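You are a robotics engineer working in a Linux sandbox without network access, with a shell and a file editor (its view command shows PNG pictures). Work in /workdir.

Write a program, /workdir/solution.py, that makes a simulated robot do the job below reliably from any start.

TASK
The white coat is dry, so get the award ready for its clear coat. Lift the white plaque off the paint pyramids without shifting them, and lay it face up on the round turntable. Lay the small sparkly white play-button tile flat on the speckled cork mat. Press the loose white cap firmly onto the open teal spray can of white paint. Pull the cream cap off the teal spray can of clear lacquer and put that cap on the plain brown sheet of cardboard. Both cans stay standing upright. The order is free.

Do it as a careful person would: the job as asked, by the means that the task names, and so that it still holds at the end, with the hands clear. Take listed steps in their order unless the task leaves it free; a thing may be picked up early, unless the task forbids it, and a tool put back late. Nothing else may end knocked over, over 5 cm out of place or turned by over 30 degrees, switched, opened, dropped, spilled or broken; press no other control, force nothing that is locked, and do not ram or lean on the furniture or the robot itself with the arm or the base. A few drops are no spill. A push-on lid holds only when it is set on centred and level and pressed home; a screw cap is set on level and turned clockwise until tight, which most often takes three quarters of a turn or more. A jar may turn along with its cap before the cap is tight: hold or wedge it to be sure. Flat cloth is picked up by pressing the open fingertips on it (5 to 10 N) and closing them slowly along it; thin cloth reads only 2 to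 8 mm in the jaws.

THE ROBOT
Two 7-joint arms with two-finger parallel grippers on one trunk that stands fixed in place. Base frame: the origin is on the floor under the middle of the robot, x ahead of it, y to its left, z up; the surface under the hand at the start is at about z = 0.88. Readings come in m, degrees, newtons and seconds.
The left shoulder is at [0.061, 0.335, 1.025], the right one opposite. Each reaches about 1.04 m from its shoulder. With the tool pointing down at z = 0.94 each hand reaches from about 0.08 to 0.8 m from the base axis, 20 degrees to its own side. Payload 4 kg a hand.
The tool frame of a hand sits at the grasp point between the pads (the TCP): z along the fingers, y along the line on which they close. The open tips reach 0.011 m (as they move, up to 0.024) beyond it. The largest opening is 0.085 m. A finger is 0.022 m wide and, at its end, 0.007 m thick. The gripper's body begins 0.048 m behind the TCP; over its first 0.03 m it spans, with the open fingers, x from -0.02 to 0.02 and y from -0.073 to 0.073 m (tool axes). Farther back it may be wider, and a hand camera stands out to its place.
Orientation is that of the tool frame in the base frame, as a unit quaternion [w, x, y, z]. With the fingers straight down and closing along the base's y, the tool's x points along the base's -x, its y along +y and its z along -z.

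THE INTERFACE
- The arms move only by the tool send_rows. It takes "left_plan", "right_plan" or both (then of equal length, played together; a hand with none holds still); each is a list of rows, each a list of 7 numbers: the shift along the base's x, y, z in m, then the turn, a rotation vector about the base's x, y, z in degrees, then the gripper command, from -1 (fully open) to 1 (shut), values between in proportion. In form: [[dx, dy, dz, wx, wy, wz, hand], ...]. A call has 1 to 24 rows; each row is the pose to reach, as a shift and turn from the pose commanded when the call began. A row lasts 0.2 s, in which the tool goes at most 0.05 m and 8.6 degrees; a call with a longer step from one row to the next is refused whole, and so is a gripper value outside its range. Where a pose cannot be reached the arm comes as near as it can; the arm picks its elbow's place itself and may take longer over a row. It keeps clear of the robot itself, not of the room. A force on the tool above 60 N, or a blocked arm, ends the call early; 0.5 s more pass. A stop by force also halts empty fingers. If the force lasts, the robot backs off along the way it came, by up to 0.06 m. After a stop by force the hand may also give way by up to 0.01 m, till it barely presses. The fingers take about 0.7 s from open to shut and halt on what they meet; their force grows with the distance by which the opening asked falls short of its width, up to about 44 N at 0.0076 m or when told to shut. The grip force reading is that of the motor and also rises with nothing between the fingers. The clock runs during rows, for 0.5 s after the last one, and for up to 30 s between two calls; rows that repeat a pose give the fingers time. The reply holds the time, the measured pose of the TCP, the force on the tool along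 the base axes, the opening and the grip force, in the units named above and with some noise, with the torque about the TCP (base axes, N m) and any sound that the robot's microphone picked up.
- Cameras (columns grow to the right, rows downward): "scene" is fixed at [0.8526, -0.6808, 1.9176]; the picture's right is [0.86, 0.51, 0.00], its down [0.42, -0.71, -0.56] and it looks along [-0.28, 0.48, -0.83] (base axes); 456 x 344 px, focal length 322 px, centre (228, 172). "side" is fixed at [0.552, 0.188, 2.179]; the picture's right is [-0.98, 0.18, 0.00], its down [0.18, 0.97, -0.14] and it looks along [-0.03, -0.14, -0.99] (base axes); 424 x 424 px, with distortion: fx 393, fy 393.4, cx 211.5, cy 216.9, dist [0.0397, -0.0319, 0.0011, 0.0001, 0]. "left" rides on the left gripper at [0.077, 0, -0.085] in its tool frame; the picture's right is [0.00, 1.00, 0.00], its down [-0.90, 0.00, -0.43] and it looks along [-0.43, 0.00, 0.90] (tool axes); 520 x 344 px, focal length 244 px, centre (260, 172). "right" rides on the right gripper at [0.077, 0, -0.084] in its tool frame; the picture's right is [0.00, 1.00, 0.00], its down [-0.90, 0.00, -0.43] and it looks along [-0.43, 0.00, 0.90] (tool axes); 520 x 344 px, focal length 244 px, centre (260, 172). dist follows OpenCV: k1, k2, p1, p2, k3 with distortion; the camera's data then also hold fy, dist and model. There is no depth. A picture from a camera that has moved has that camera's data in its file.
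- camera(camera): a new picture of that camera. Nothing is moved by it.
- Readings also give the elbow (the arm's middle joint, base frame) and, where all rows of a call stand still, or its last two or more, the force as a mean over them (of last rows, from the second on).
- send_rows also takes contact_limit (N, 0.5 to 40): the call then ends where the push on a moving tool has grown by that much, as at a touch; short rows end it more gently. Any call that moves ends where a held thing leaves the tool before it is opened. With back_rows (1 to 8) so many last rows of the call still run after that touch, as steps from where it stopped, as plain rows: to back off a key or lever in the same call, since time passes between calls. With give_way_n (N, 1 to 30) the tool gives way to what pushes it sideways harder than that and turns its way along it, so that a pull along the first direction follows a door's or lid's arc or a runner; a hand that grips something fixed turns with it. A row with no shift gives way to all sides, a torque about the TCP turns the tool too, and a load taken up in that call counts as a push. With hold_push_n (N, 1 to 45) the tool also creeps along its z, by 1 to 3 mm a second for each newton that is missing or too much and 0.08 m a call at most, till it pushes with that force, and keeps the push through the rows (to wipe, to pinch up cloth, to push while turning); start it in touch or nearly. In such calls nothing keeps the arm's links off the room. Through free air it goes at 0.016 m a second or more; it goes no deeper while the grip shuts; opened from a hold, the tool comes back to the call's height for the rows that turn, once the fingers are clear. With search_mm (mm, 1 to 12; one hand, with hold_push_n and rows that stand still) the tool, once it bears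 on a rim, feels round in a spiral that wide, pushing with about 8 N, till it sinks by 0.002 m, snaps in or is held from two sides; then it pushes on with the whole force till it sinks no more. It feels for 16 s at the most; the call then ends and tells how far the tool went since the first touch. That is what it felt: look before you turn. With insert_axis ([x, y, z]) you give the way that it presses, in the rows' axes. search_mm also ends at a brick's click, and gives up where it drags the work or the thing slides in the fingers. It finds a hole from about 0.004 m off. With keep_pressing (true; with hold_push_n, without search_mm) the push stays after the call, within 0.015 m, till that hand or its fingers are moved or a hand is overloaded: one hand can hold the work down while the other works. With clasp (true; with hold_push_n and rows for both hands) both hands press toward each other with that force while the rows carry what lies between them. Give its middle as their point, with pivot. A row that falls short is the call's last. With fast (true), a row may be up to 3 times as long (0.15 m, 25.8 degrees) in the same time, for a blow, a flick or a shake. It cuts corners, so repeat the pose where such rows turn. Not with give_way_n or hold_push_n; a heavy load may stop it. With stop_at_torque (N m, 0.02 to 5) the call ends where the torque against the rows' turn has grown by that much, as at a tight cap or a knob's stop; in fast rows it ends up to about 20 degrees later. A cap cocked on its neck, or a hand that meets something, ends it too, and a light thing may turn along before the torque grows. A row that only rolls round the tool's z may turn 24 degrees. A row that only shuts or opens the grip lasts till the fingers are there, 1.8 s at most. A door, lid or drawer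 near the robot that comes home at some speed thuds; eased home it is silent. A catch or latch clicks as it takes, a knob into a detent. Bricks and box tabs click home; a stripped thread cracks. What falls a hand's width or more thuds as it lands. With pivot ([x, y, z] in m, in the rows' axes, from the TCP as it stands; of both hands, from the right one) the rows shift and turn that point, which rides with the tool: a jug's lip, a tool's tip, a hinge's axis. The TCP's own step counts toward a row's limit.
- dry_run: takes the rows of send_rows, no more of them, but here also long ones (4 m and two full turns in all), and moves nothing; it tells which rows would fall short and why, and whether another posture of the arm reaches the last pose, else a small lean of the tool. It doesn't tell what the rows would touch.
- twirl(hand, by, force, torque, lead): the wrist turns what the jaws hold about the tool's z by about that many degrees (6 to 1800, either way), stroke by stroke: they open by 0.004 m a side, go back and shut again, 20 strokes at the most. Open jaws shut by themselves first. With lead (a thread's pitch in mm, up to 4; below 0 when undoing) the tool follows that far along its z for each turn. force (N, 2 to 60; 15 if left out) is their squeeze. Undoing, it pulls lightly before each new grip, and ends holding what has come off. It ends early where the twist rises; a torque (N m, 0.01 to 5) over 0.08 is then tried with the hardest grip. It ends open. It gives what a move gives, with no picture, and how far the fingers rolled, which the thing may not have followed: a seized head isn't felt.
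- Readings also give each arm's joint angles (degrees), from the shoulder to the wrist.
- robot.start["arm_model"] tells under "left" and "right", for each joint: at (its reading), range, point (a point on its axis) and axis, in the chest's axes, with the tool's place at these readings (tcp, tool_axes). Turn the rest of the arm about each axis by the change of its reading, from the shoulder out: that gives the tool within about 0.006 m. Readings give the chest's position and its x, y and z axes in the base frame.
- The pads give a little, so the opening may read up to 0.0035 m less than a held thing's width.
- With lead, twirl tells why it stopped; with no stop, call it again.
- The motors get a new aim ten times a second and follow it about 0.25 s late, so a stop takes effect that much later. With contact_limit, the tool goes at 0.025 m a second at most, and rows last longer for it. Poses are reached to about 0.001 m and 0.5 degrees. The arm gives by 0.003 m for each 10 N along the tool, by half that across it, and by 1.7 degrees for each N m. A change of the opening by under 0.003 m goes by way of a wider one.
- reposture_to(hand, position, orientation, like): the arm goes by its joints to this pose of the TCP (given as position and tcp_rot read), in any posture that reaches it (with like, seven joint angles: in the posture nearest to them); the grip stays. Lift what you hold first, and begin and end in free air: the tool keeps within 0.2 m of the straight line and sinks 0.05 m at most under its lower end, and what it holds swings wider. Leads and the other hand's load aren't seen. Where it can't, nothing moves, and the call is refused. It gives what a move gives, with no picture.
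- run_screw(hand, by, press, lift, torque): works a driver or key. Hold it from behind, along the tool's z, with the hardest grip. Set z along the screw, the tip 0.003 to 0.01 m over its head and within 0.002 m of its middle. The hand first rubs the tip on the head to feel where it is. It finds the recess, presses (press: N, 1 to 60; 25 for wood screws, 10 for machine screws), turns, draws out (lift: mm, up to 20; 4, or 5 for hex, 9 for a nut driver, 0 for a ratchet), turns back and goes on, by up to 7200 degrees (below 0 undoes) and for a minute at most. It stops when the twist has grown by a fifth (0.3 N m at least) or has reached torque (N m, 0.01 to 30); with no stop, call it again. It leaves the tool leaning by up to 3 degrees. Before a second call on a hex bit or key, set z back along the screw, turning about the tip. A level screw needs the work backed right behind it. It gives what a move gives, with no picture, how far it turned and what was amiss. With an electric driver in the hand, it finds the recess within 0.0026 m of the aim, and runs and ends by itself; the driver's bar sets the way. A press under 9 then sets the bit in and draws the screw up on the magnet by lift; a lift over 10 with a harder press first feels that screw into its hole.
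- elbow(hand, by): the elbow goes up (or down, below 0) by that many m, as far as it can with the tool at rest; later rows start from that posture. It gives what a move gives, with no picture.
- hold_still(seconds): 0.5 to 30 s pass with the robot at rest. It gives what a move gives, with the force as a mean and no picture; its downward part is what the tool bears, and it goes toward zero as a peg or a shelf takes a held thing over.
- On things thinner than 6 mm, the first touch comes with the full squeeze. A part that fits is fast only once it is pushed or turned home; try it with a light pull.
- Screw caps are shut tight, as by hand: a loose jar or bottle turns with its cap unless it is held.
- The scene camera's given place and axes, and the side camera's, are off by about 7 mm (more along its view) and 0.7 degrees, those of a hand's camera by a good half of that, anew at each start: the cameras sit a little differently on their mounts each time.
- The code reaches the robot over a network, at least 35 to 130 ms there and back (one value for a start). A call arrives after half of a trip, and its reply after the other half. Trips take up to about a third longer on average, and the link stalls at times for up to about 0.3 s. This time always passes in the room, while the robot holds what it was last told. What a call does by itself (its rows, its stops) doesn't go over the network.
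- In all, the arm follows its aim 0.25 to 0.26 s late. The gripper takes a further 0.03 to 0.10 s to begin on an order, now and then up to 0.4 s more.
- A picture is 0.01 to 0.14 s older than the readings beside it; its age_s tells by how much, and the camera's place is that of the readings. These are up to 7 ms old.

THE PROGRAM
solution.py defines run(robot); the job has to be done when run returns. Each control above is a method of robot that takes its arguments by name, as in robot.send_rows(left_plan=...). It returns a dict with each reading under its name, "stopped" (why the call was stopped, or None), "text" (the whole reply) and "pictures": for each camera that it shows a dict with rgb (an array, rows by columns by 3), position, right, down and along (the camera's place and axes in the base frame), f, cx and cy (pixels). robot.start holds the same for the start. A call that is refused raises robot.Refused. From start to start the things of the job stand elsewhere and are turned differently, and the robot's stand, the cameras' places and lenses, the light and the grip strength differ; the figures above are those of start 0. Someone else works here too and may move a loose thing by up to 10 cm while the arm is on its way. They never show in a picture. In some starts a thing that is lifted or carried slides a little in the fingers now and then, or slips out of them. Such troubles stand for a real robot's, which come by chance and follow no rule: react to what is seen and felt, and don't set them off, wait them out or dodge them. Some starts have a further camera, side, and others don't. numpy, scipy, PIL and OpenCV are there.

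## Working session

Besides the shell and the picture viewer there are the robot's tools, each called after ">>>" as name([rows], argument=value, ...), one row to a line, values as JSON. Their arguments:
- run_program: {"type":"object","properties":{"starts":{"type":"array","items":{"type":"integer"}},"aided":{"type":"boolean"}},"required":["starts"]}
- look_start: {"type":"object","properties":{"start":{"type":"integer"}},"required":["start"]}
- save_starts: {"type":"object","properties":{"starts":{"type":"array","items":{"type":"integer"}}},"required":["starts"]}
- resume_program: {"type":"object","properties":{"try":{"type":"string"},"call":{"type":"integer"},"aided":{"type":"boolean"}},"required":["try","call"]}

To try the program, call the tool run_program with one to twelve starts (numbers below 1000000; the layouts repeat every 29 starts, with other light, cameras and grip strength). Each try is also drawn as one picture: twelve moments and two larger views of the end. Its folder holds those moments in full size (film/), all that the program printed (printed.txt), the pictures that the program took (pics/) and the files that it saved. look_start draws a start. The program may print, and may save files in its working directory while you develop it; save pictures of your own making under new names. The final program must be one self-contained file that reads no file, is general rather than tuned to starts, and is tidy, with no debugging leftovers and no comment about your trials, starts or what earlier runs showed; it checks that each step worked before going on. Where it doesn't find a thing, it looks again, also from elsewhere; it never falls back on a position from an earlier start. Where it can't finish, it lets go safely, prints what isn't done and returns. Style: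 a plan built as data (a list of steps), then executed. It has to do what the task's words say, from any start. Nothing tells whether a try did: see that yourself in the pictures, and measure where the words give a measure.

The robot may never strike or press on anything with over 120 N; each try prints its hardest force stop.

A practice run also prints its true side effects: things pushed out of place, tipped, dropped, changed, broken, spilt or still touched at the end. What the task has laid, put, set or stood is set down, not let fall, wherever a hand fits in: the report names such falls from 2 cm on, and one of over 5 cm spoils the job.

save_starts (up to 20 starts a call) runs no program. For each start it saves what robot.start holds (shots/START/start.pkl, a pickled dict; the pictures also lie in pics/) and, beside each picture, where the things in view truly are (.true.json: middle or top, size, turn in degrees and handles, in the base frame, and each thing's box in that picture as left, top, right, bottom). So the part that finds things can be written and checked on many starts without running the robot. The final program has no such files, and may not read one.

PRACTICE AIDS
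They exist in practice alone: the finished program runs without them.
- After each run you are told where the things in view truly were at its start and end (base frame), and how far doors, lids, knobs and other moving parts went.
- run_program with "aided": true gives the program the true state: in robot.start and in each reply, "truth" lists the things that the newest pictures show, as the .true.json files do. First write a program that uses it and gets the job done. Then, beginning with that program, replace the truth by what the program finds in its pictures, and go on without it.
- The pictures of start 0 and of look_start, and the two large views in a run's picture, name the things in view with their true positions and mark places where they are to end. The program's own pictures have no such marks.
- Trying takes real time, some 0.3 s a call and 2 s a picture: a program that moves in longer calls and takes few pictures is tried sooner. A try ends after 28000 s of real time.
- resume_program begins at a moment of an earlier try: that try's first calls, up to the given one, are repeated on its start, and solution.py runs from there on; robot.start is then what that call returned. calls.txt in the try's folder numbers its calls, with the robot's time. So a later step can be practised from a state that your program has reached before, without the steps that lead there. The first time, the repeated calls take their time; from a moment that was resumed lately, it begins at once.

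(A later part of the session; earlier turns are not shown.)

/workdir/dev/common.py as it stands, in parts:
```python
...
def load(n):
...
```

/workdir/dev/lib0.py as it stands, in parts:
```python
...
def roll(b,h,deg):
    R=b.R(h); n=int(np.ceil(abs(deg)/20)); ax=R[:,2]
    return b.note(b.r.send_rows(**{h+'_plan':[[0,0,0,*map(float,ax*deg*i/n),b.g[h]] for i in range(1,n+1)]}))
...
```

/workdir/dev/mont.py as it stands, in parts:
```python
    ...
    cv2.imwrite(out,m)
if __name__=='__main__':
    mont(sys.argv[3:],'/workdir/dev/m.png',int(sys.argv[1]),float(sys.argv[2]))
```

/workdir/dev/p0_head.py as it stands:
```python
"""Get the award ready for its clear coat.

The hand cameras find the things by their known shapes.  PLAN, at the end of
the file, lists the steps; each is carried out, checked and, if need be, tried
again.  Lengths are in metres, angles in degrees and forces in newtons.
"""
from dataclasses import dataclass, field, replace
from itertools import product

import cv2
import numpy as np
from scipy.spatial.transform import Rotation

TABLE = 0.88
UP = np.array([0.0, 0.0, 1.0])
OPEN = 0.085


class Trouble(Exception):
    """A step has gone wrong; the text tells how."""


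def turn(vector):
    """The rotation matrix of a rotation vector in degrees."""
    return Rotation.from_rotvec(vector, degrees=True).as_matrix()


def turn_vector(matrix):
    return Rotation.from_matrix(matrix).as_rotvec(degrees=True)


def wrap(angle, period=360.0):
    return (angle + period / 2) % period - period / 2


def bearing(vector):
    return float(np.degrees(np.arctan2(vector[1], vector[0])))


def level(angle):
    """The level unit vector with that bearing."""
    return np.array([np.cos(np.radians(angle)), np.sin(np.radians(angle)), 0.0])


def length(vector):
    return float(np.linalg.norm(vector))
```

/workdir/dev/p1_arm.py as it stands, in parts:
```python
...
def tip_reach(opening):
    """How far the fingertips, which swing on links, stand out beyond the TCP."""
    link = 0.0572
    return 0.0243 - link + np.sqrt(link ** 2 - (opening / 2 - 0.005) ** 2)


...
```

```bash
cd /workdir; for s in 8 28; do echo == $s; grep -n "shift_can\|park\|dry" runs/008_start$s/trace.txt | grep -v "^.*File\|job\." | tail -n 22 | cut -c1-230; done
```

```text
== 8
93:#35 camera right take<look<look<take<take_can<shift_can lacquer can
94: 121.7 R go<take<take_can<shift_can<pull_cap_off n1 p[0.7253, -0.4824, 0.9803] F[0.2, 1.1, 1.1] T[-0.02, -0.02, -0.03] op0.0851 J[-21, 41, -11, 119, -1, -58, 8]  
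95:#36 camera right take<look<look<take<take_can<shift_can lacquer can
96: 122.6 R go<close_on<take<take_can<shift_can<pull_cap_off n1 p[0.74, -0.4853, 0.9774] F[-1.1, 0.0, -0.5] T[-0.01, -0.01, -0.02] op0.0851 J[-21, 43, -11, 116, -1, -56, 8]  
97: 125.0 R feel<close_on<take<take_can<shift_can<pull_cap_off n9 p[0.7826, -0.4939, 0.9677] F[-0.3, 0.8, 0.1] T[0.04, -0.01, 0.01] op0.0851 J[-20, 46, -10, 108, -1, -52, 8]  
98: 125.8 R go<trim<close_on<take<take_can<shift_can n1 p[0.7825, -0.4943, 0.9684] F[0.4, -0.5, -0.7] T[0.0, -0.01, 0.02] op0.0851 J[-20, 46, -10, 108, -1, -52, 8]  
99: 126.6 R go<trim<close_on<take<take_can<shift_can n1 p[0.7846, -0.4946, 0.9682] F[-0.2, 0.1, 0.0] T[0.0, 0.03, 0.0] op0.0851 J[-20, 46, -10, 107, -1, -52, 8]  
100:#37 camera right take<close_on<take<take_can<shift_can<pull_cap_off lacquer can
101: 127.9 R set_opening<close_on<take<take_can<shift_can<pull_cap_off n2 p[0.7845, -0.4947, 0.968] F[-0.5, 0.1, 0.1] T[0.05, 0.0, 0.0] op0.0697 J[-20, 47, -10, 107, -1, -52, 8]  
102: 129.1 R set_opening<close_on<take<take_can<shift_can<pull_cap_off n2 p[0.7844, -0.4947, 0.9682] F[-0.6, -0.8, 0.2] T[0.04, -0.06, -0.01] op0.0654 J[-20, 47, -10, 107, -1, -52, 8]  
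103: 130.1 R go<shift_can<pull_cap_off n2 p[0.7844, -0.4946, 0.9741] F[-0.4, -0.7, -4.2] T[-0.01, -0.04, -0.02] op0.0654 J[-20, 46, -10, 107, -1, -51, 8]  
104:#38 camera right take<look_in_hand<check_load<shift_can<pull_cap_off lacquer can [lacquer spray can [0.784, -0.495, 0.97]->[0.784, -0.495, 0.977] yaw 54.0 tilt 0] [spray can cap [0.784, -0.495, 1.061]->[0.784, -0.494, 1.068] y
105: 133.0 R go<shift_can<pull_cap_off n8 p[0.7083, -0.4075, 0.9773] F[0.5, -0.7, 3.1] T[0.12, 0.02, -0.01] op0.0657 J[-11, 41, -13, 124, -13, -65, 12]  
106:#39 camera right take<look_in_hand<check_load<shift_can<pull_cap_off lacquer can [lacquer spray can [0.784, -0.495, 0.977]->[0.715, -0.409, 0.971] yaw 42.0 tilt 0] [spray can cap [0.784, -0.494, 1.068]->[0.715, -0.409, 1.062] 
107: 134.7 R go<set_down<shift_can<pull_cap_off n1 p[0.7017, -0.4057, 0.9901] F[0.0, 0.5, -4.2] T[0.04, 0.03, -0.01] op0.0657 J[-11, 39, -13, 125, -14, -64, 12]  
108: 137.2 R feel<set_down<shift_can<pull_cap_off n12 p[0.7028, -0.4063, 0.9773] F[-0.4, -0.1, -2.2] T[0.07, 0.01, -0.01] op0.0657 J[-11, 41, -12, 125, -13, -66, 11]  stopped in row 10 (right hand): the force on the tool changed b
109: 139.2 R set_opening<let_go<set_down<shift_can<pull_cap_off n2 p[0.7019, -0.4056, 0.9762] F[0.5, 0.5, -0.1] T[0.0, 0.02, 0.01] op0.0849 J[-11, 41, -12, 125, -13, -66, 11]  
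110: 140.3 R go<let_go<set_down<shift_can<pull_cap_off n3 p[0.6637, -0.3975, 0.9835] F[0.4, -0.1, 0.2] T[0.01, 0.0, 0.0] op0.0849 J[-10, 38, -13, 132, -14, -70, 10]  
111: 141.4 R go<let_go<set_down<shift_can<pull_cap_off n2 p[0.606, -0.3847, 0.9969] F[0.1, -1.0, -0.1] T[0.04, 0.02, 0.05] op0.0849 J[-8, 34, -14, 142, -17, -77, 8]  
112:#40 camera right take<look<look<shift_can<pull_cap_off lacquer can [lacquer spray can [0.715, -0.409, 0.971]->[0.71, -0.408, 0.97] yaw 42.0 tilt 0] [spray can cap [0.715, -0.409, 1.062]->[0.71, -0.408, 1.061] yaw 42.0 tilt 0]
119: 146.4 L go<travel<park n2 p[0.3, 0.6007, 1.2092] F[-1.4, -0.1, -0.7] T[0.01, -0.02, -0.03] op0.0852 J[-35, -4, 13, 82, 0, 86, 3]  
127:    self.park(arm)
== 28
91:#34 camera right take<look<look<take<take_can<shift_can lacquer can
92: 118.2 R go<take<take_can<shift_can<pull_cap_off n4 p[0.576, -0.6074, 0.9906] F[-0.3, 1.4, 0.0] T[0.0, 0.07, -0.06] op0.0851 J[-89, 62, -68, 130, 7, -45, 54]  
93:#35 camera right take<look<look<take<take_can<shift_can lacquer can
94: 119.9 R go<take<take_can<shift_can<pull_cap_off n1 p[0.6133, -0.6155, 0.982] F[0.3, -0.6, 0.1] T[0.0, 0.01, -0.01] op0.0851 J[-83, 64, -66, 124, 7, -44, 54]  
95:#36 camera right take<look<look<take<take_can<shift_can lacquer can
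96: 120.9 R go<close_on<take<take_can<shift_can<pull_cap_off n1 p[0.6277, -0.6191, 0.9793] F[0.4, 0.0, 0.1] T[0.0, 0.0, 0.0] op0.0851 J[-82, 64, -65, 122, 7, -43, 54]  
97: 123.3 R feel<close_on<take<take_can<shift_can<pull_cap_off n9 p[0.6701, -0.6258, 0.9703] F[1.1, 0.2, 0.2] T[0.03, 0.04, 0.01] op0.0851 J[-76, 66, -64, 115, 6, -41, 55]  
98: 124.1 R go<trim<close_on<take<take_can<shift_can n1 p[0.6698, -0.6257, 0.9703] F[0.0, 0.2, 0.1] T[0.0, 0.01, 0.0] op0.0851 J[-76, 66, -64, 115, 6, -41, 55]  
99: 125.1 R go<trim<close_on<take<take_can<shift_can n1 p[0.6715, -0.6258, 0.9678] F[0.1, 0.2, -0.6] T[0.0, -0.03, 0.0] op0.0851 J[-76, 67, -64, 115, 6, -41, 55]  
100:#37 camera right take<close_on<take<take_can<shift_can<pull_cap_off lacquer can
101: 126.5 R set_opening<close_on<take<take_can<shift_can<pull_cap_off n2 p[0.6714, -0.626, 0.9677] F[-0.4, 0.7, 0.0] T[0.03, -0.04, 0.02] op0.0698 J[-76, 67, -64, 115, 6, -41, 55]  
102: 128.2 R set_opening<close_on<take<take_can<shift_can<pull_cap_off n2 p[0.6713, -0.626, 0.9677] F[-0.5, 0.2, -0.1] T[-0.02, 0.0, 0.03] op0.0656 J[-76, 67, -64, 115, 6, -41, 55]  
103: 129.9 R go<shift_can<pull_cap_off n2 p[0.6722, -0.6266, 0.9765] F[0.3, -0.5, -4.0] T[0.04, 0.0, 0.01] op0.0656 J[-76, 65, -64, 115, 5, -41, 54]  
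104:#38 camera right take<look_in_hand<check_load<shift_can<pull_cap_off lacquer can [lacquer spray can [0.672, -0.626, 0.97]->[0.673, -0.627, 0.979] yaw -44.0 tilt 0] [spray can cap [0.672, -0.626, 1.061]->[0.673, -0.627, 1.07] y
105: 133.6 R go<shift_can<pull_cap_off n11 p[0.5892, -0.4945, 0.9755] F[0.2, 0.0, -4.7] T[-0.01, -0.02, 0.02] op0.0656 J[-67, 62, -65, 141, -2, -73, 55]  
106:#39 camera right take<look_in_hand<check_load<shift_can<pull_cap_off lacquer can [lacquer spray can [0.673, -0.627, 0.979]->[0.59, -0.495, 0.978] yaw -44.0 tilt 0] [spray can cap [0.673, -0.627, 1.07]->[0.59, -0.495, 1.069] ya
107: 134.5 R go<set_down<shift_can<pull_cap_off n1 p[0.5895, -0.4947, 0.9799] F[-0.8, -0.3, -4.1] T[-0.03, 0.03, -0.03] op0.0656 J[-67, 62, -65, 141, -3, -72, 55]  
108: 136.8 R feel<set_down<shift_can<pull_cap_off n12 p[0.5897, -0.4962, 0.9679] F[0.4, -0.1, -1.9] T[0.0, -0.05, -0.01] op0.0656 J[-67, 63, -63, 141, -1, -73, 55]  stopped in row 9 (right hand): the force on the tool changed by a
109: 138.0 R set_opening<let_go<set_down<shift_can<pull_cap_off n2 p[0.589, -0.4957, 0.9681] F[0.2, -1.0, 0.2] T[0.01, -0.03, 0.01] op0.085 J[-67, 63, -63, 141, -1, -73, 55]  
110: 139.1 R go<let_go<set_down<shift_can<pull_cap_off n3 p[0.5674, -0.4917, 0.9721] F[-0.4, -0.8, -1.0] T[-0.01, -0.04, 0.02] op0.085 J[-70, 68, -69, 144, -3, -77, 62]  
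117: 143.9 L go<travel<park n2 p[0.2976, 0.5996, 1.2093] F[-0.4, 0.2, 0.7] T[0.02, -0.03, 0.0] op0.0849 J[-34, -4, 14, 82, 0, 86, 3]  
125:    self.shift_can(arm, can, home - (beyond + 0.02) * level(holder.outward(home)))
```

```bash
cd /workdir; python3 - <<'E'
import pickle,numpy as np
s=pickle.load(open('shots/0/start.pkl','rb'))
print(s.keys())
import json
print(json.dumps(s['arm_model'],default=lambda x: np.asarray(x).tolist())[:3000])
E
```

```text
dict_keys(['stopped', 'text', 'time', 'left_position', 'left_tcp_rot', 'left_force', 'left_wrist_torque', 'left_opening', 'left_grasp_force', 'left_joint angles', 'left_elbow', 'right_position', 'right_tcp_rot', 'right_force', 'right_wrist_torque', 'right_opening', 'right_grasp_force', 'right_joint angles', 'right_elbow', 'chest position', 'chest axes', 'pictures', 'arm_model'])
{"left": {"at": [15.46, 3.2, -15.5, 67.5, 0.91, 109.41, 149.38], "range": [[-175.0, 175.0], [-126.0, 126.0], [-175.0, 175.0], [2.0, 145.0], [-175.0, 175.0], [-117.0, 117.0], [-175.0, 175.0]], "point": [[0.06, 0.33, -0.1284], [0.0614, 0.3352, 0.0], [0.0745, 0.3382, 0.2101], [0.0825, 0.3296, 0.4202], [0.2484, 0.2239, 0.4896], [0.3343, 0.1729, 0.5248], [0.3342, 0.1727, 0.3573]], "axis": [[0.0, 0.0, -1.0], [0.2666, 0.9638, 0.0], [0.0539, -0.0149, 0.9984], [0.514, 0.8576, -0.0149], [0.8115, -0.4806, 0.3324], [0.5096, 0.8604, 0.0], [0.0001, 0.0, -1.0]], "slides": [false, false, false, false, false, false, false], "tcp": [0.3342, 0.1727, 0.2153], "tool_axes": [[-1.0, 0.0002, -0.0001], [0.0002, 1.0, 0.0], [0.0001, 0.0, -1.0]]}, "right": {"at": [27.69, 6.53, -8.01, 76.49, 0.97, 97.03, 144.46], "range": [[-175.0, 175.0], [-126.0, 126.0], [-175.0, 175.0], [2.0, 145.0], [-175.0, 175.0], [-117.0, 117.0], [-175.0, 175.0]], "point": [[0.06, -0.33, -0.1284], [0.0625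, -0.3348, 0.0], [0.0866, -0.3293, 0.209], [0.1041, -0.313, 0.4181], [0.2687, -0.1876, 0.4438], [0.3542, -0.1263, 0.4568], [0.3542, -0.1263, 0.2893]], "axis": [[0.0, 0.0, 1.0], [-0.4647, 0.8855, 0.0], [-0.1007, -0.0528, -0.9935], [-0.5828, 0.8125, 0.0158], [-0.8076, -0.5769, -0.1226], [-0.5812, 0.8138, -0.001], [-0.0008, 0.0007, 1.0]], "slides": [false, false, false, false, false, false, false], "tcp": [0.3543, -0.1264, 0.1473], "tool_axes": [[-1.0, 0.0001, -0.0008], [0.0001, 1.0, -0.0007], [0.0008, -0.0007, -1.0]]}}
```

```bash
cd /workdir/dev; cat > logs.py <<'E'
import pickle,numpy as np,cv2,glob
def loadlog(run):
    L=pickle.load(open(glob.glob(f'/workdir/runs/{run}/log.pkl')[0],'rb'))
    for e in L:
        p=e['pic']; p['rgb']=cv2.imdecode(p['png'],1)[...,::-1].copy()
        for k in('position','right','down','along'): p[k]=np.array(p[k],float)
    return L
def sheet(ims,cols,out='/workdir/dev/m.png',scale=1.0,labels=None):
    ims=[cv2.resize(np.ascontiguousarray(i[...,::-1]),None,fx=scale,fy=scale,interpolation=cv2.INTER_AREA if scale<1 else cv2.INTER_CUBIC) for i in ims]
    H=max(i.shape[0] for i in ims); W=max(i.shape[1] for i in ims); rows=(len(ims)+cols-1)//cols
    m=np.zeros((rows*H,cols*W,3),np.uint8)
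    for k,i in enumerate(ims):
        if labels: cv2.putText(i,str(labels[k]),(5,16),0,0.5,(0,255,255),1,cv2.LINE_AA)
        m[k//cols*H:k//cols*H+i.shape[0],k%cols*W:k%cols*W+i.shape[1]]=i
    cv2.imwrite(out,m)
if __name__=='__main__':
    import sys
    L=loadlog(sys.argv[1]); idx=eval(sys.argv[2])
    sheet([L[i]['pic']['rgb'] for i in idx],int(sys.argv[3]),scale=float(sys.argv[4]) if len(sys.argv)>4 else 1.0,labels=[f"{i} {L[i]['cam']} {L[i]['tag']}" for i in idx])
E
python3 logs.py 008_start14 "range(0,12)" 3 1
```

```text
(no output)
```

View /workdir/dev/m.png

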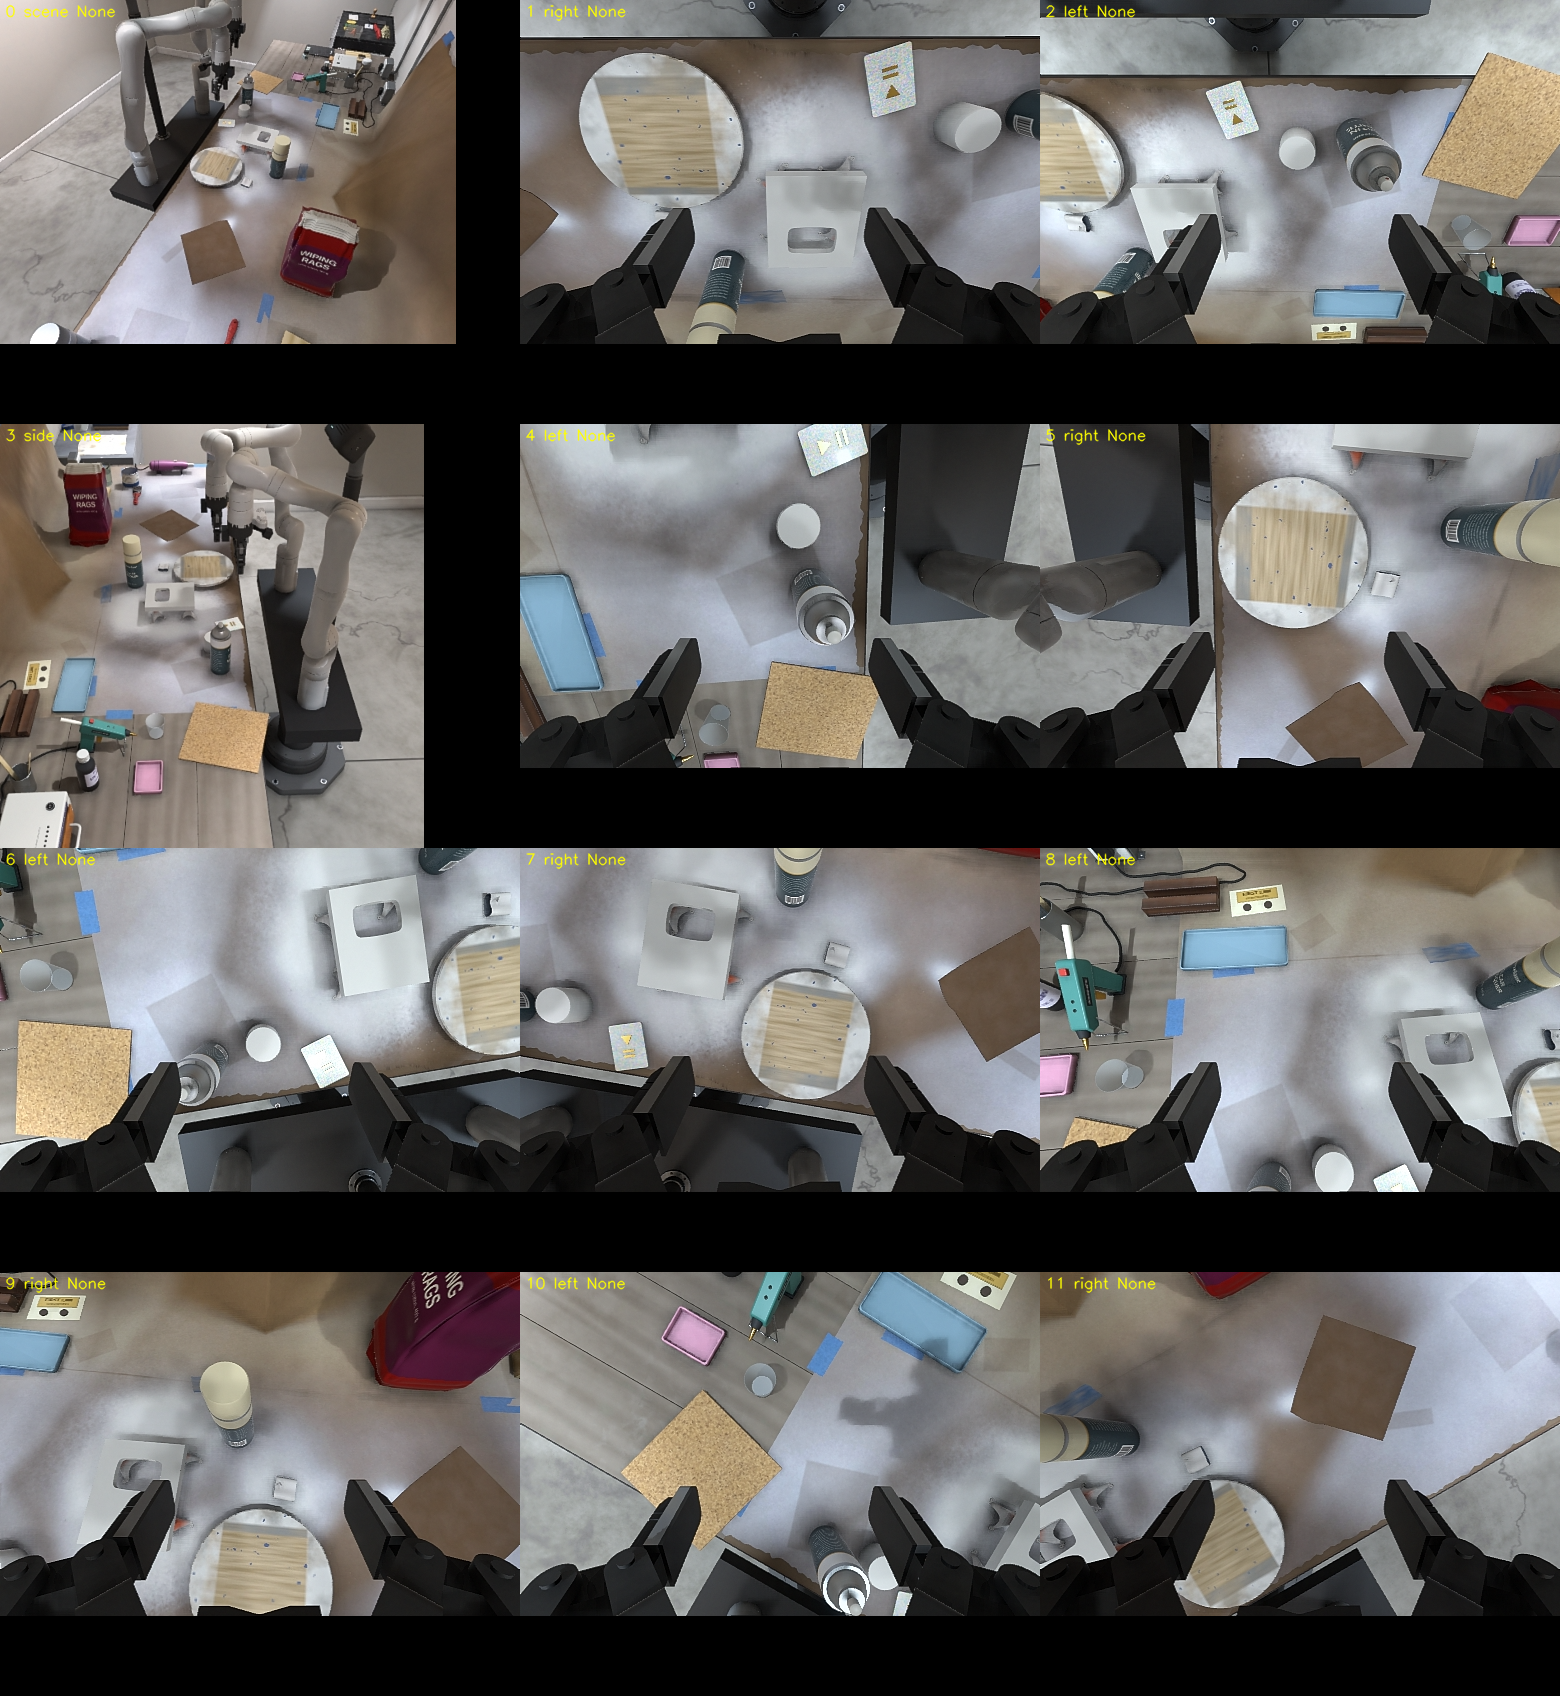

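```bash
cd /workdir/dev; python3 logs.py 008_start14 "range(12,44)" 4 0.9
```

```text
(no output)
```

View /workdir/dev/m.png

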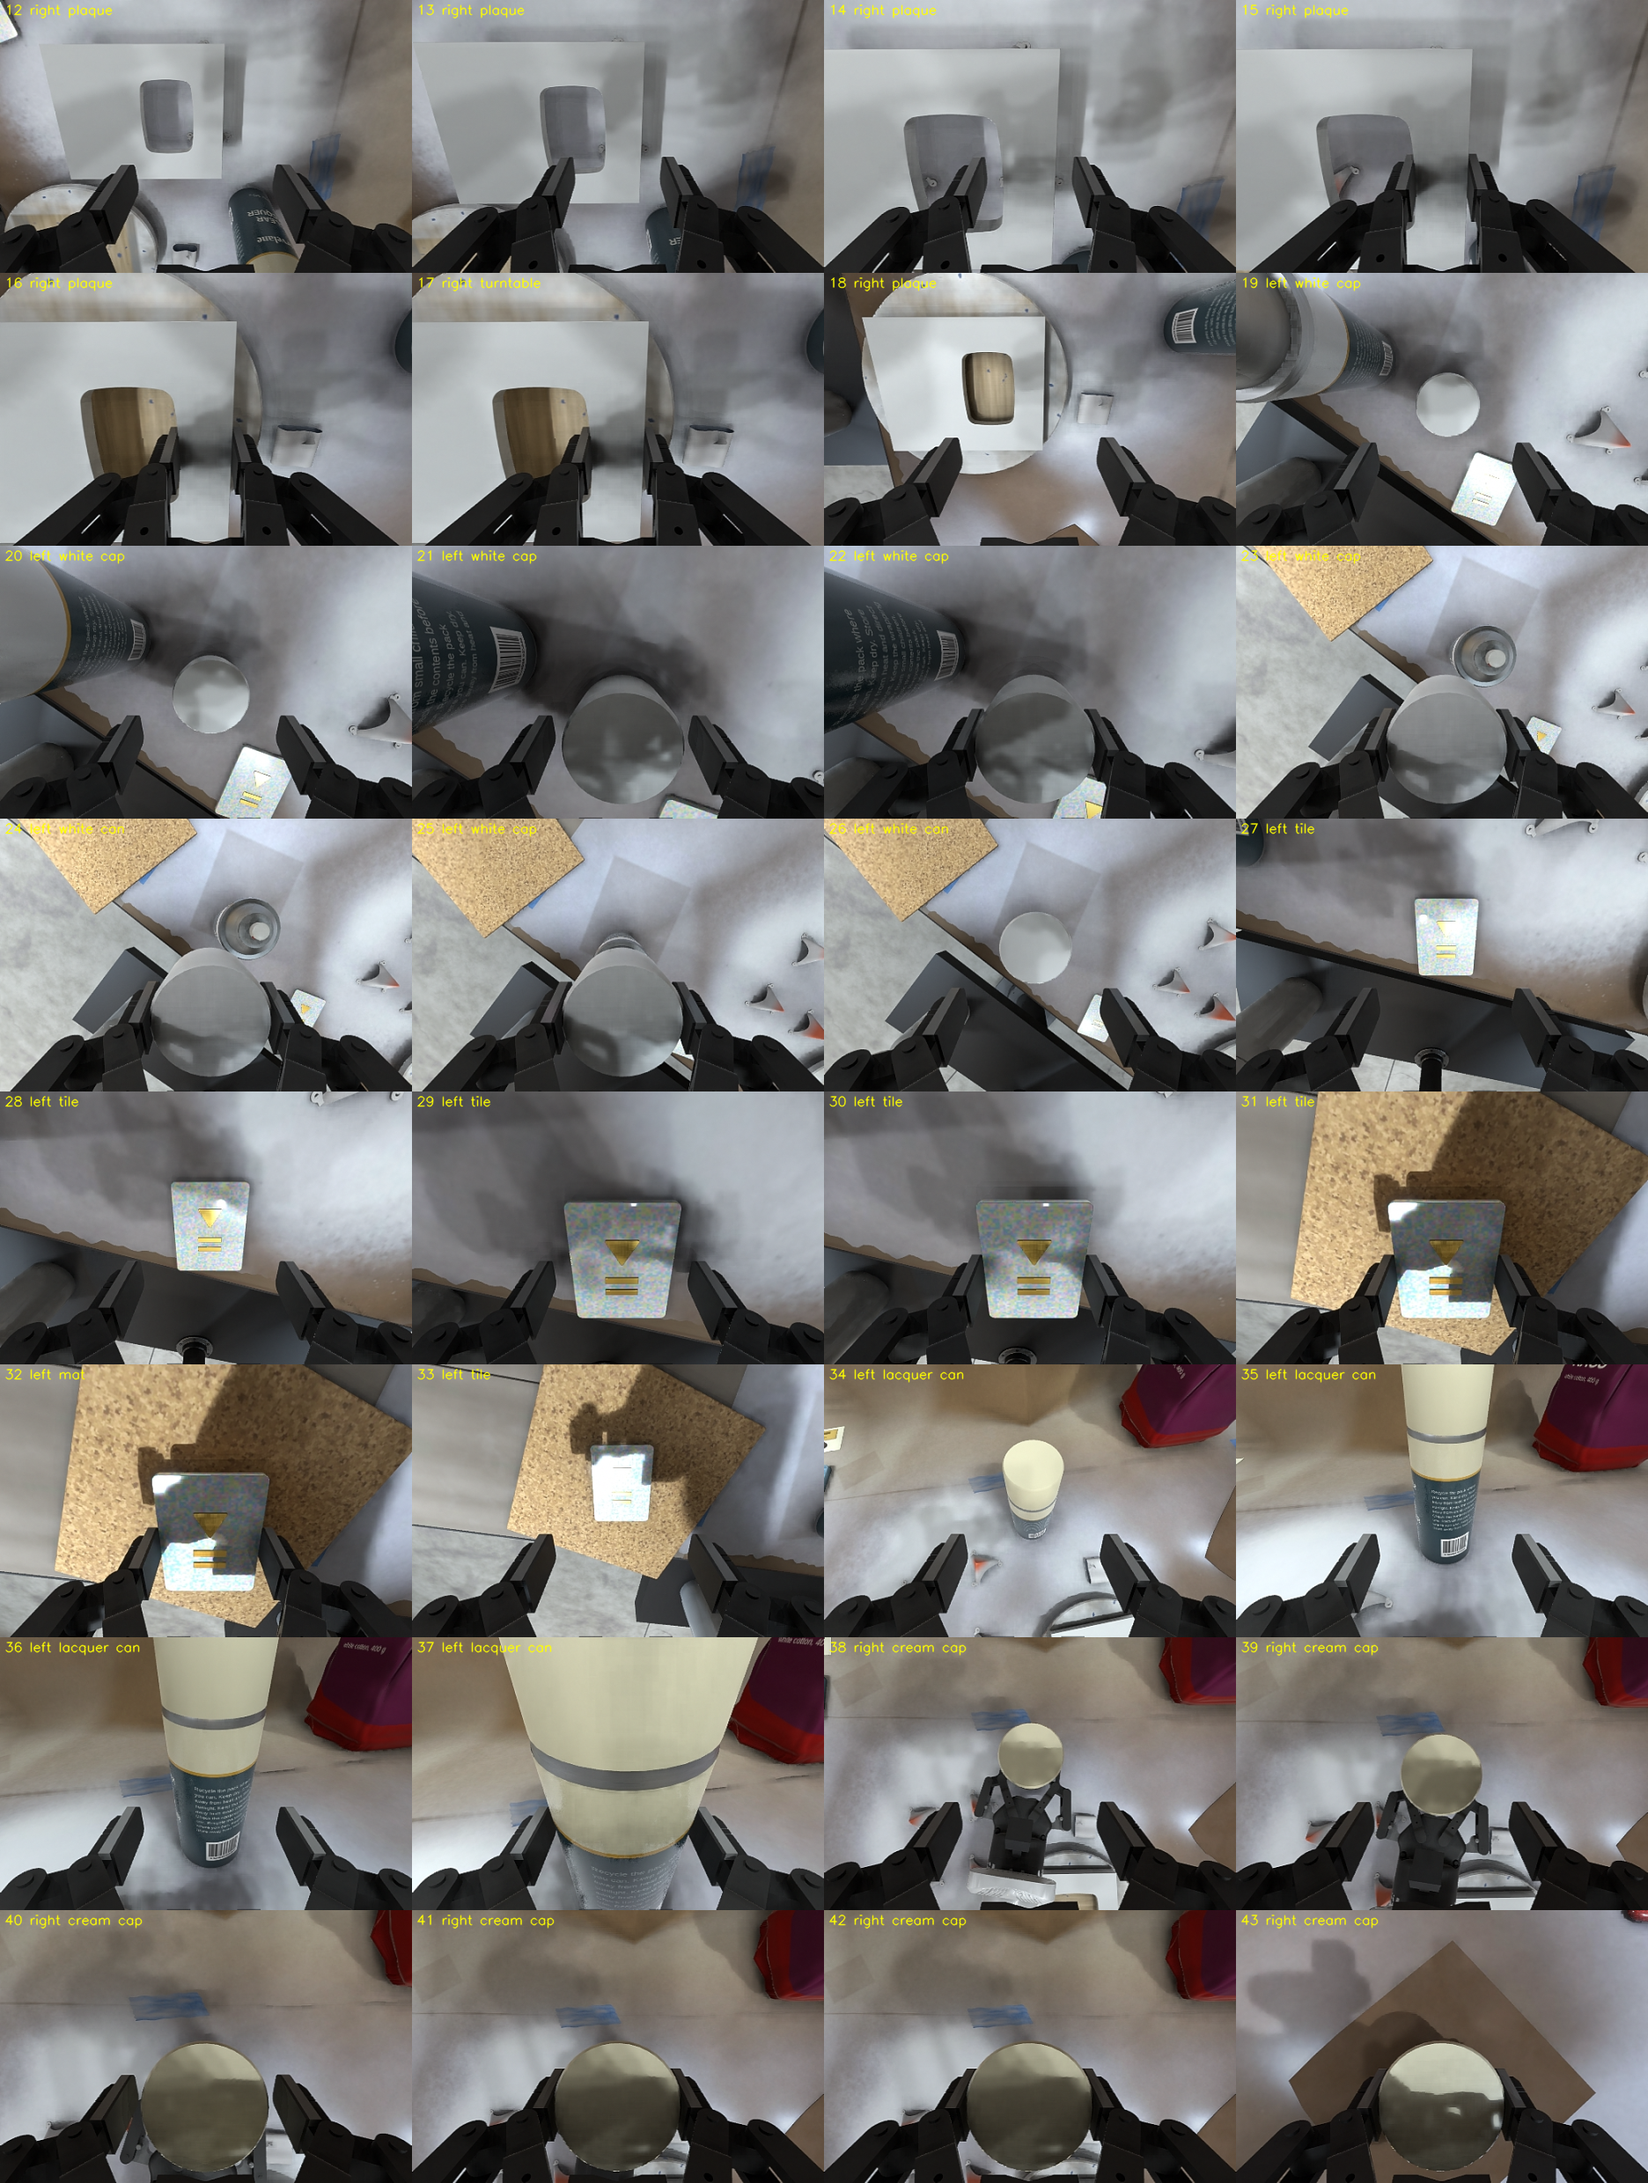

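```bash
cd /workdir/dev; python3 - <<'E'
from logs import *
import os
runs=sorted(os.path.basename(os.path.dirname(f)) for f in glob.glob('/workdir/runs/00[78]*/log.pkl'))
ims=[];lab=[]
for r in runs:
    L=loadlog(r)
    for tag in('plaque','white cap'):
        e=[e for e in L if e['tag']==tag][0]; ims.append(e['pic']['rgb']); lab.append(r[4:]+' '+e['cam'])
sheet(ims,4,labels=lab,scale=0.85)
E
```

```text
(no output)
```

View /workdir/dev/m.png

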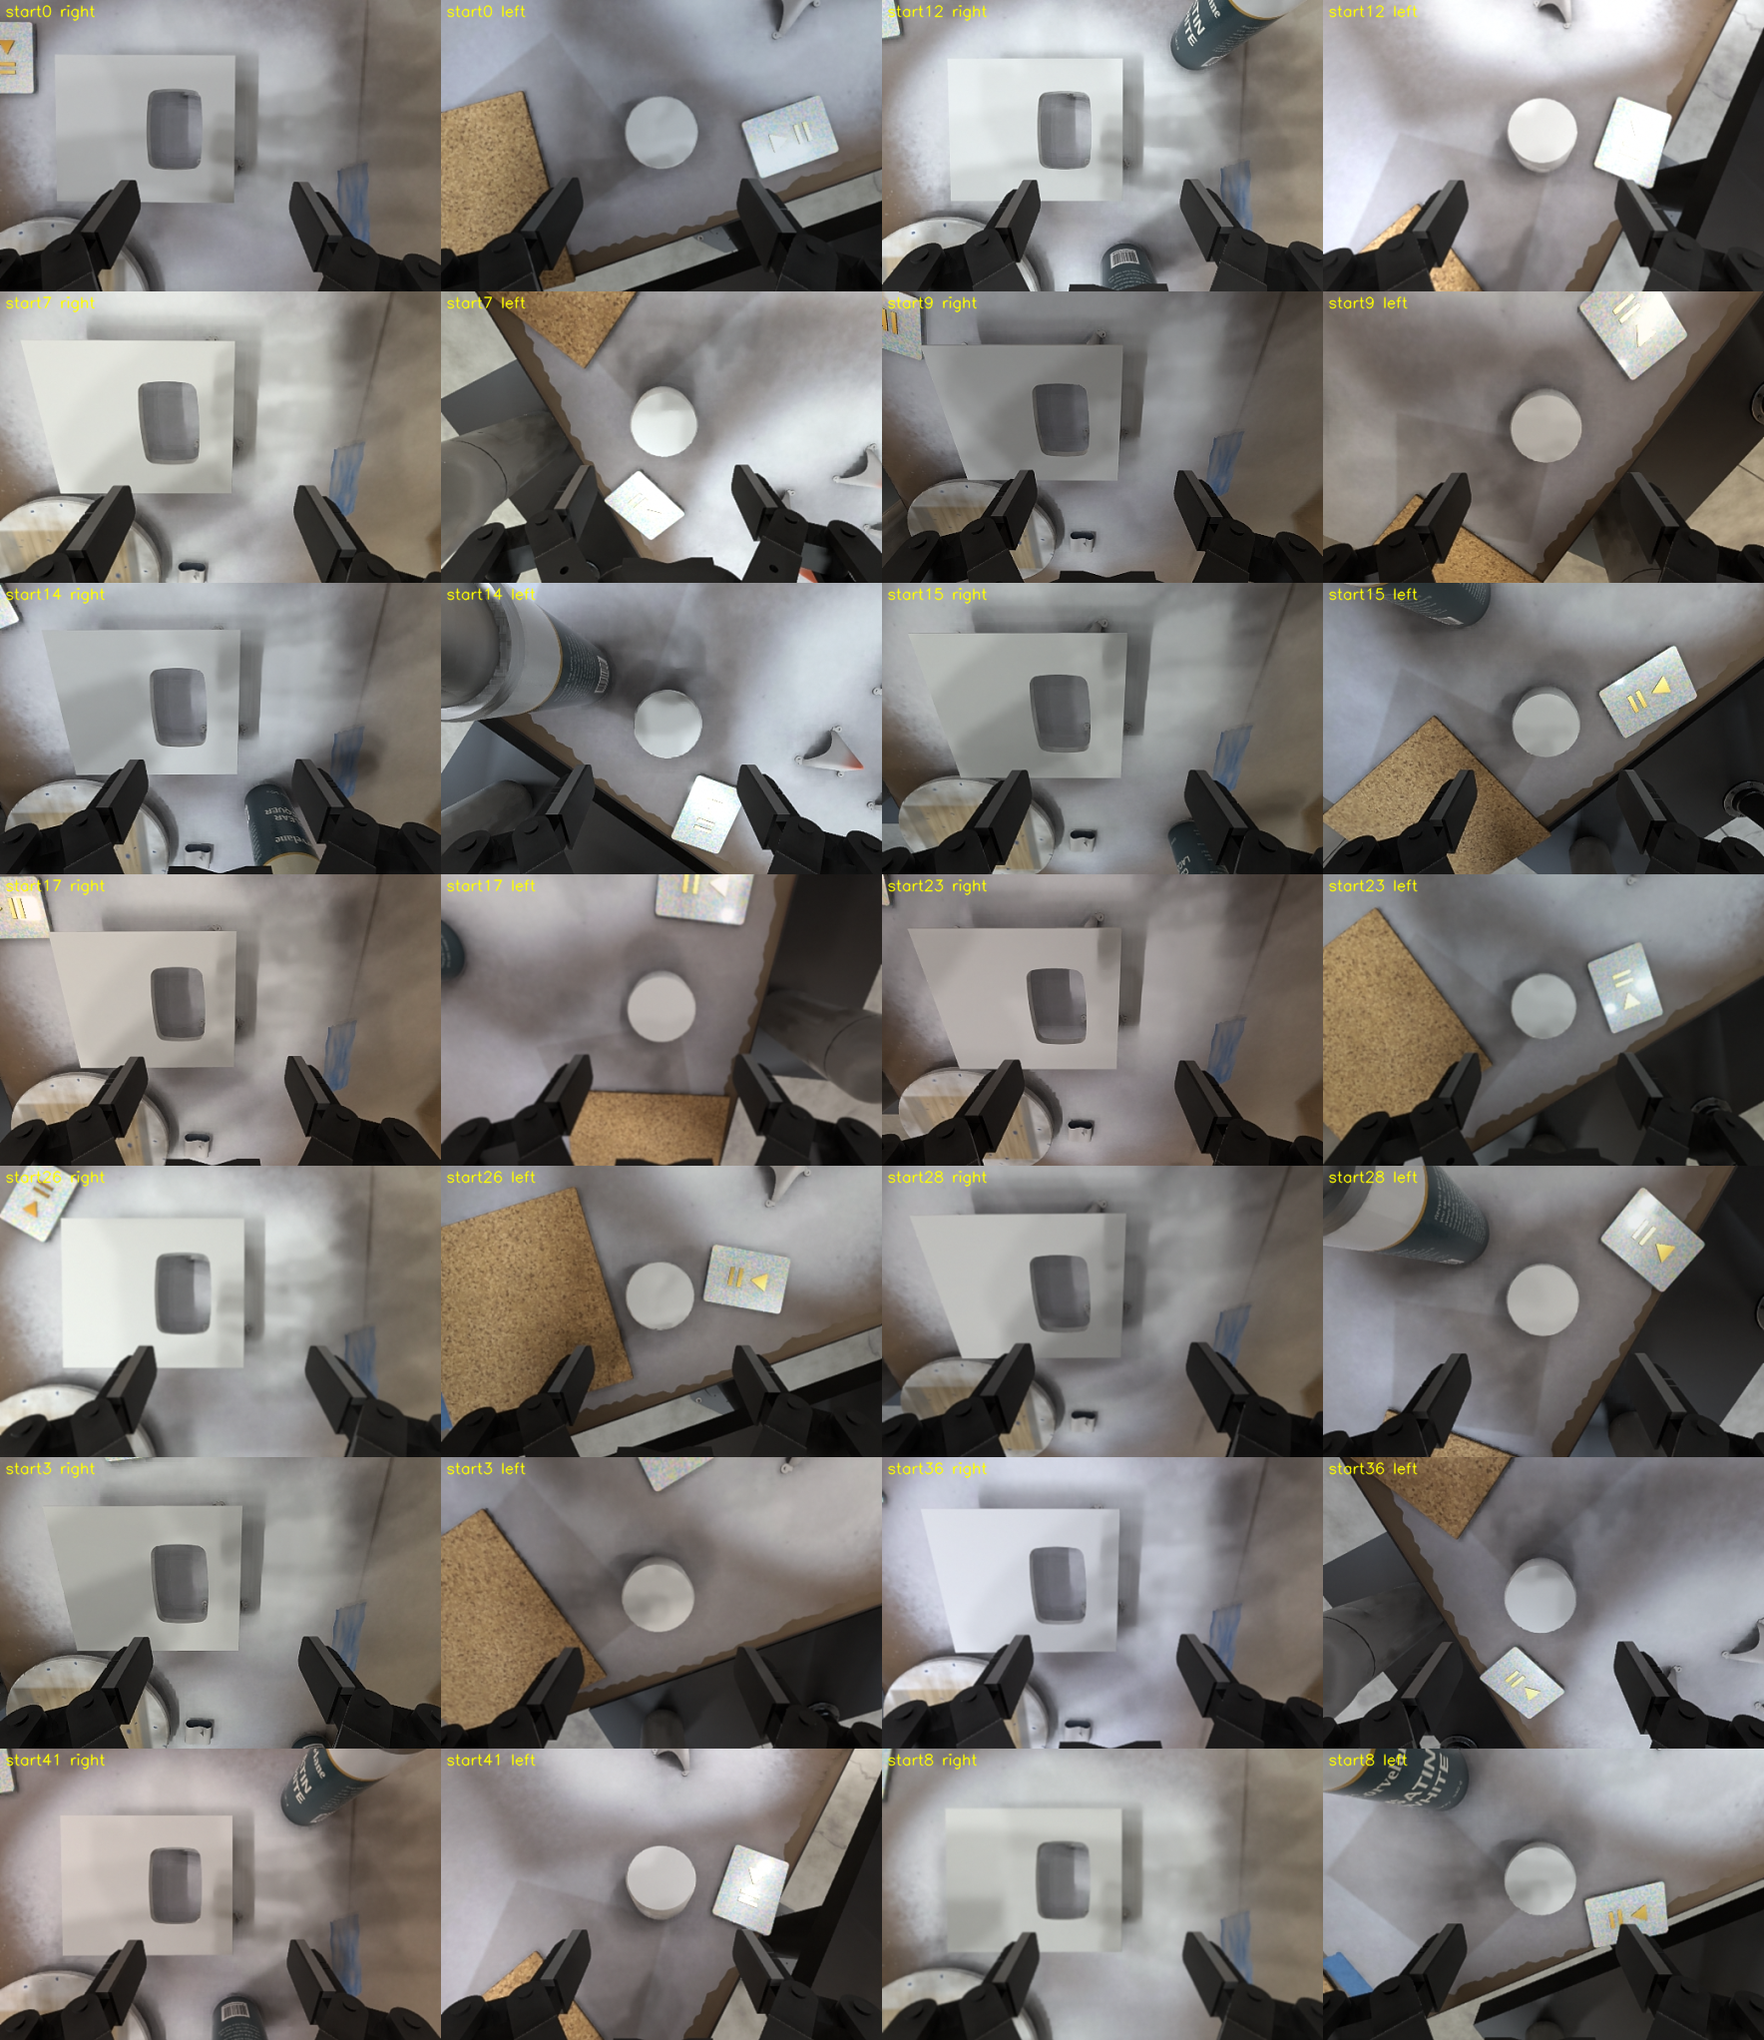

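```bash
cd /workdir/dev; cat >> logs.py <<'E'
import os
def allruns(pat='00[789]*'):
    return sorted(os.path.basename(os.path.dirname(f)) for f in glob.glob(f'/workdir/runs/{pat}/log.pkl'))
E
python3 - <<'E'
from logs import *
from scipy.spatial.transform import Rotation as Ro
acc={}
M=[]
for r in allruns():
    L=loadlog(r)
    first={}
    for e in L:
        if e['cam'] not in('left','right'): continue
        h=e['cam']; op=round(e['read'][h+'_opening']*1000)
        k=min((85,65,56,32,0),key=lambda k:abs(k-op))
        if abs(k-op)<=2: acc.setdefault(k,[]).append((e['pic']['rgb'].max(2)<62))
        if h not in first:
            first[h]=1
            R=Ro.from_quat(np.roll(e['read'][h+'_tcp_rot'],-1)).as_matrix(); p=e['pic']
            M.append(np.r_[R.T@(p['position']-e['read'][h+'_position']),R.T@p['along'],R.T@p['right'],p['f'],p['cx'],p['cy']])
M=np.array(M); np.set_printoptions(precision=4,suppress=True); print(M.mean(0),M.std(0),sep='\n')
ims=[np.repeat((np.mean(v,0)*255).astype(np.uint8)[...,None],3,2) for k,v in acc.items()]
pickle.dump({k:np.mean(v,0) for k,v in acc.items()},open('fingers.pkl','wb'))
sheet(ims,3,labels=[f'{k} n{len(v)}' for k,v in acc.items()])
E
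```

```text
[  0.0768   0.0001  -0.0847  -0.4305  -0.0002   0.9026  -0.0003   1.
   0.0001 243.9    260.     172.    ]
[0.0009 0.0005 0.001  0.0008 0.0009 0.0004 0.0006 0.     0.0009 0.
 0.     0.    ]
```

View /workdir/dev/m.png

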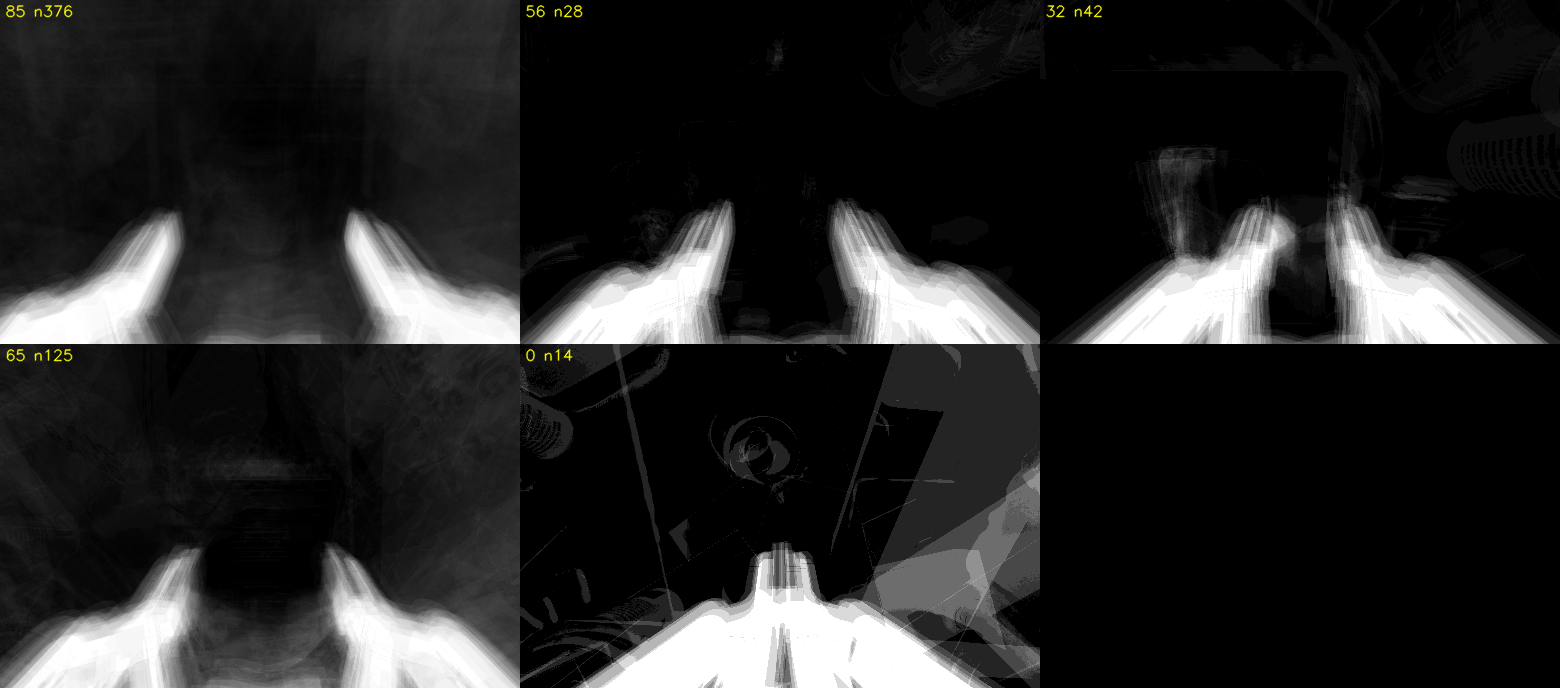

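```bash
cd /workdir/dev; cp p2_things.py old_p2_things.py; cp p4_job.py old_p4_job.py; cp p1_arm.py old_p1_arm.py
cat > m1.py <<'E'
# overlay of finger model on mean masks
exec(open('p0_head.py').read()); exec(open('p1_arm.py').read())
from logs import *
F=pickle.load(open('fingers.pkl','rb'))
eye=np.array([0.0768,0,-0.0847]); axes=np.array([[0,1,0],[-0.9026,0,-0.4305],[-0.4305,0,0.9026]]).T
def parts(o):
    tip,i=tip_reach(o),o/2
    cuts=[(0.011,i,i+0.007,tip),(0.011,i,i+0.0135,tip-0.024),(0.013,i,i+0.017,tip-0.034),(0.02,i-0.003,i+0.031,tip-0.045),(0.02,0.006+i/4,0.066+i/4,-0.06)]
    P=[]
    for s in(-1,1):
        rings=[[(a*x,s*y,z) for a in(-1,1) for y in(y0,y1)] for x,y0,y1,z in cuts]
        P+=[np.array(a+b) for a,b in zip(rings,rings[1:])]
    P.append(np.array(list(product((-0.03,0.03),(-0.03,0.03),(-0.0535,-0.07)))))
    return P
ims=[]
for k,m in F.items():
    im=np.repeat((m*255).astype(np.uint8)[...,None],3,2).copy()
    for P in parts(k/1000):
        l=(P-eye)@axes; uv=np.array([260,172])+243.9*l[:,:2]/l[:,2:]
        cv2.polylines(im,[cv2.convexHull(uv.astype(np.int32))],True,(255,0,0),1)
    ims.append(im[150:])
sheet(ims,2,scale=1.5)
E
python3 m1.py
```

```text
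(no output)
```

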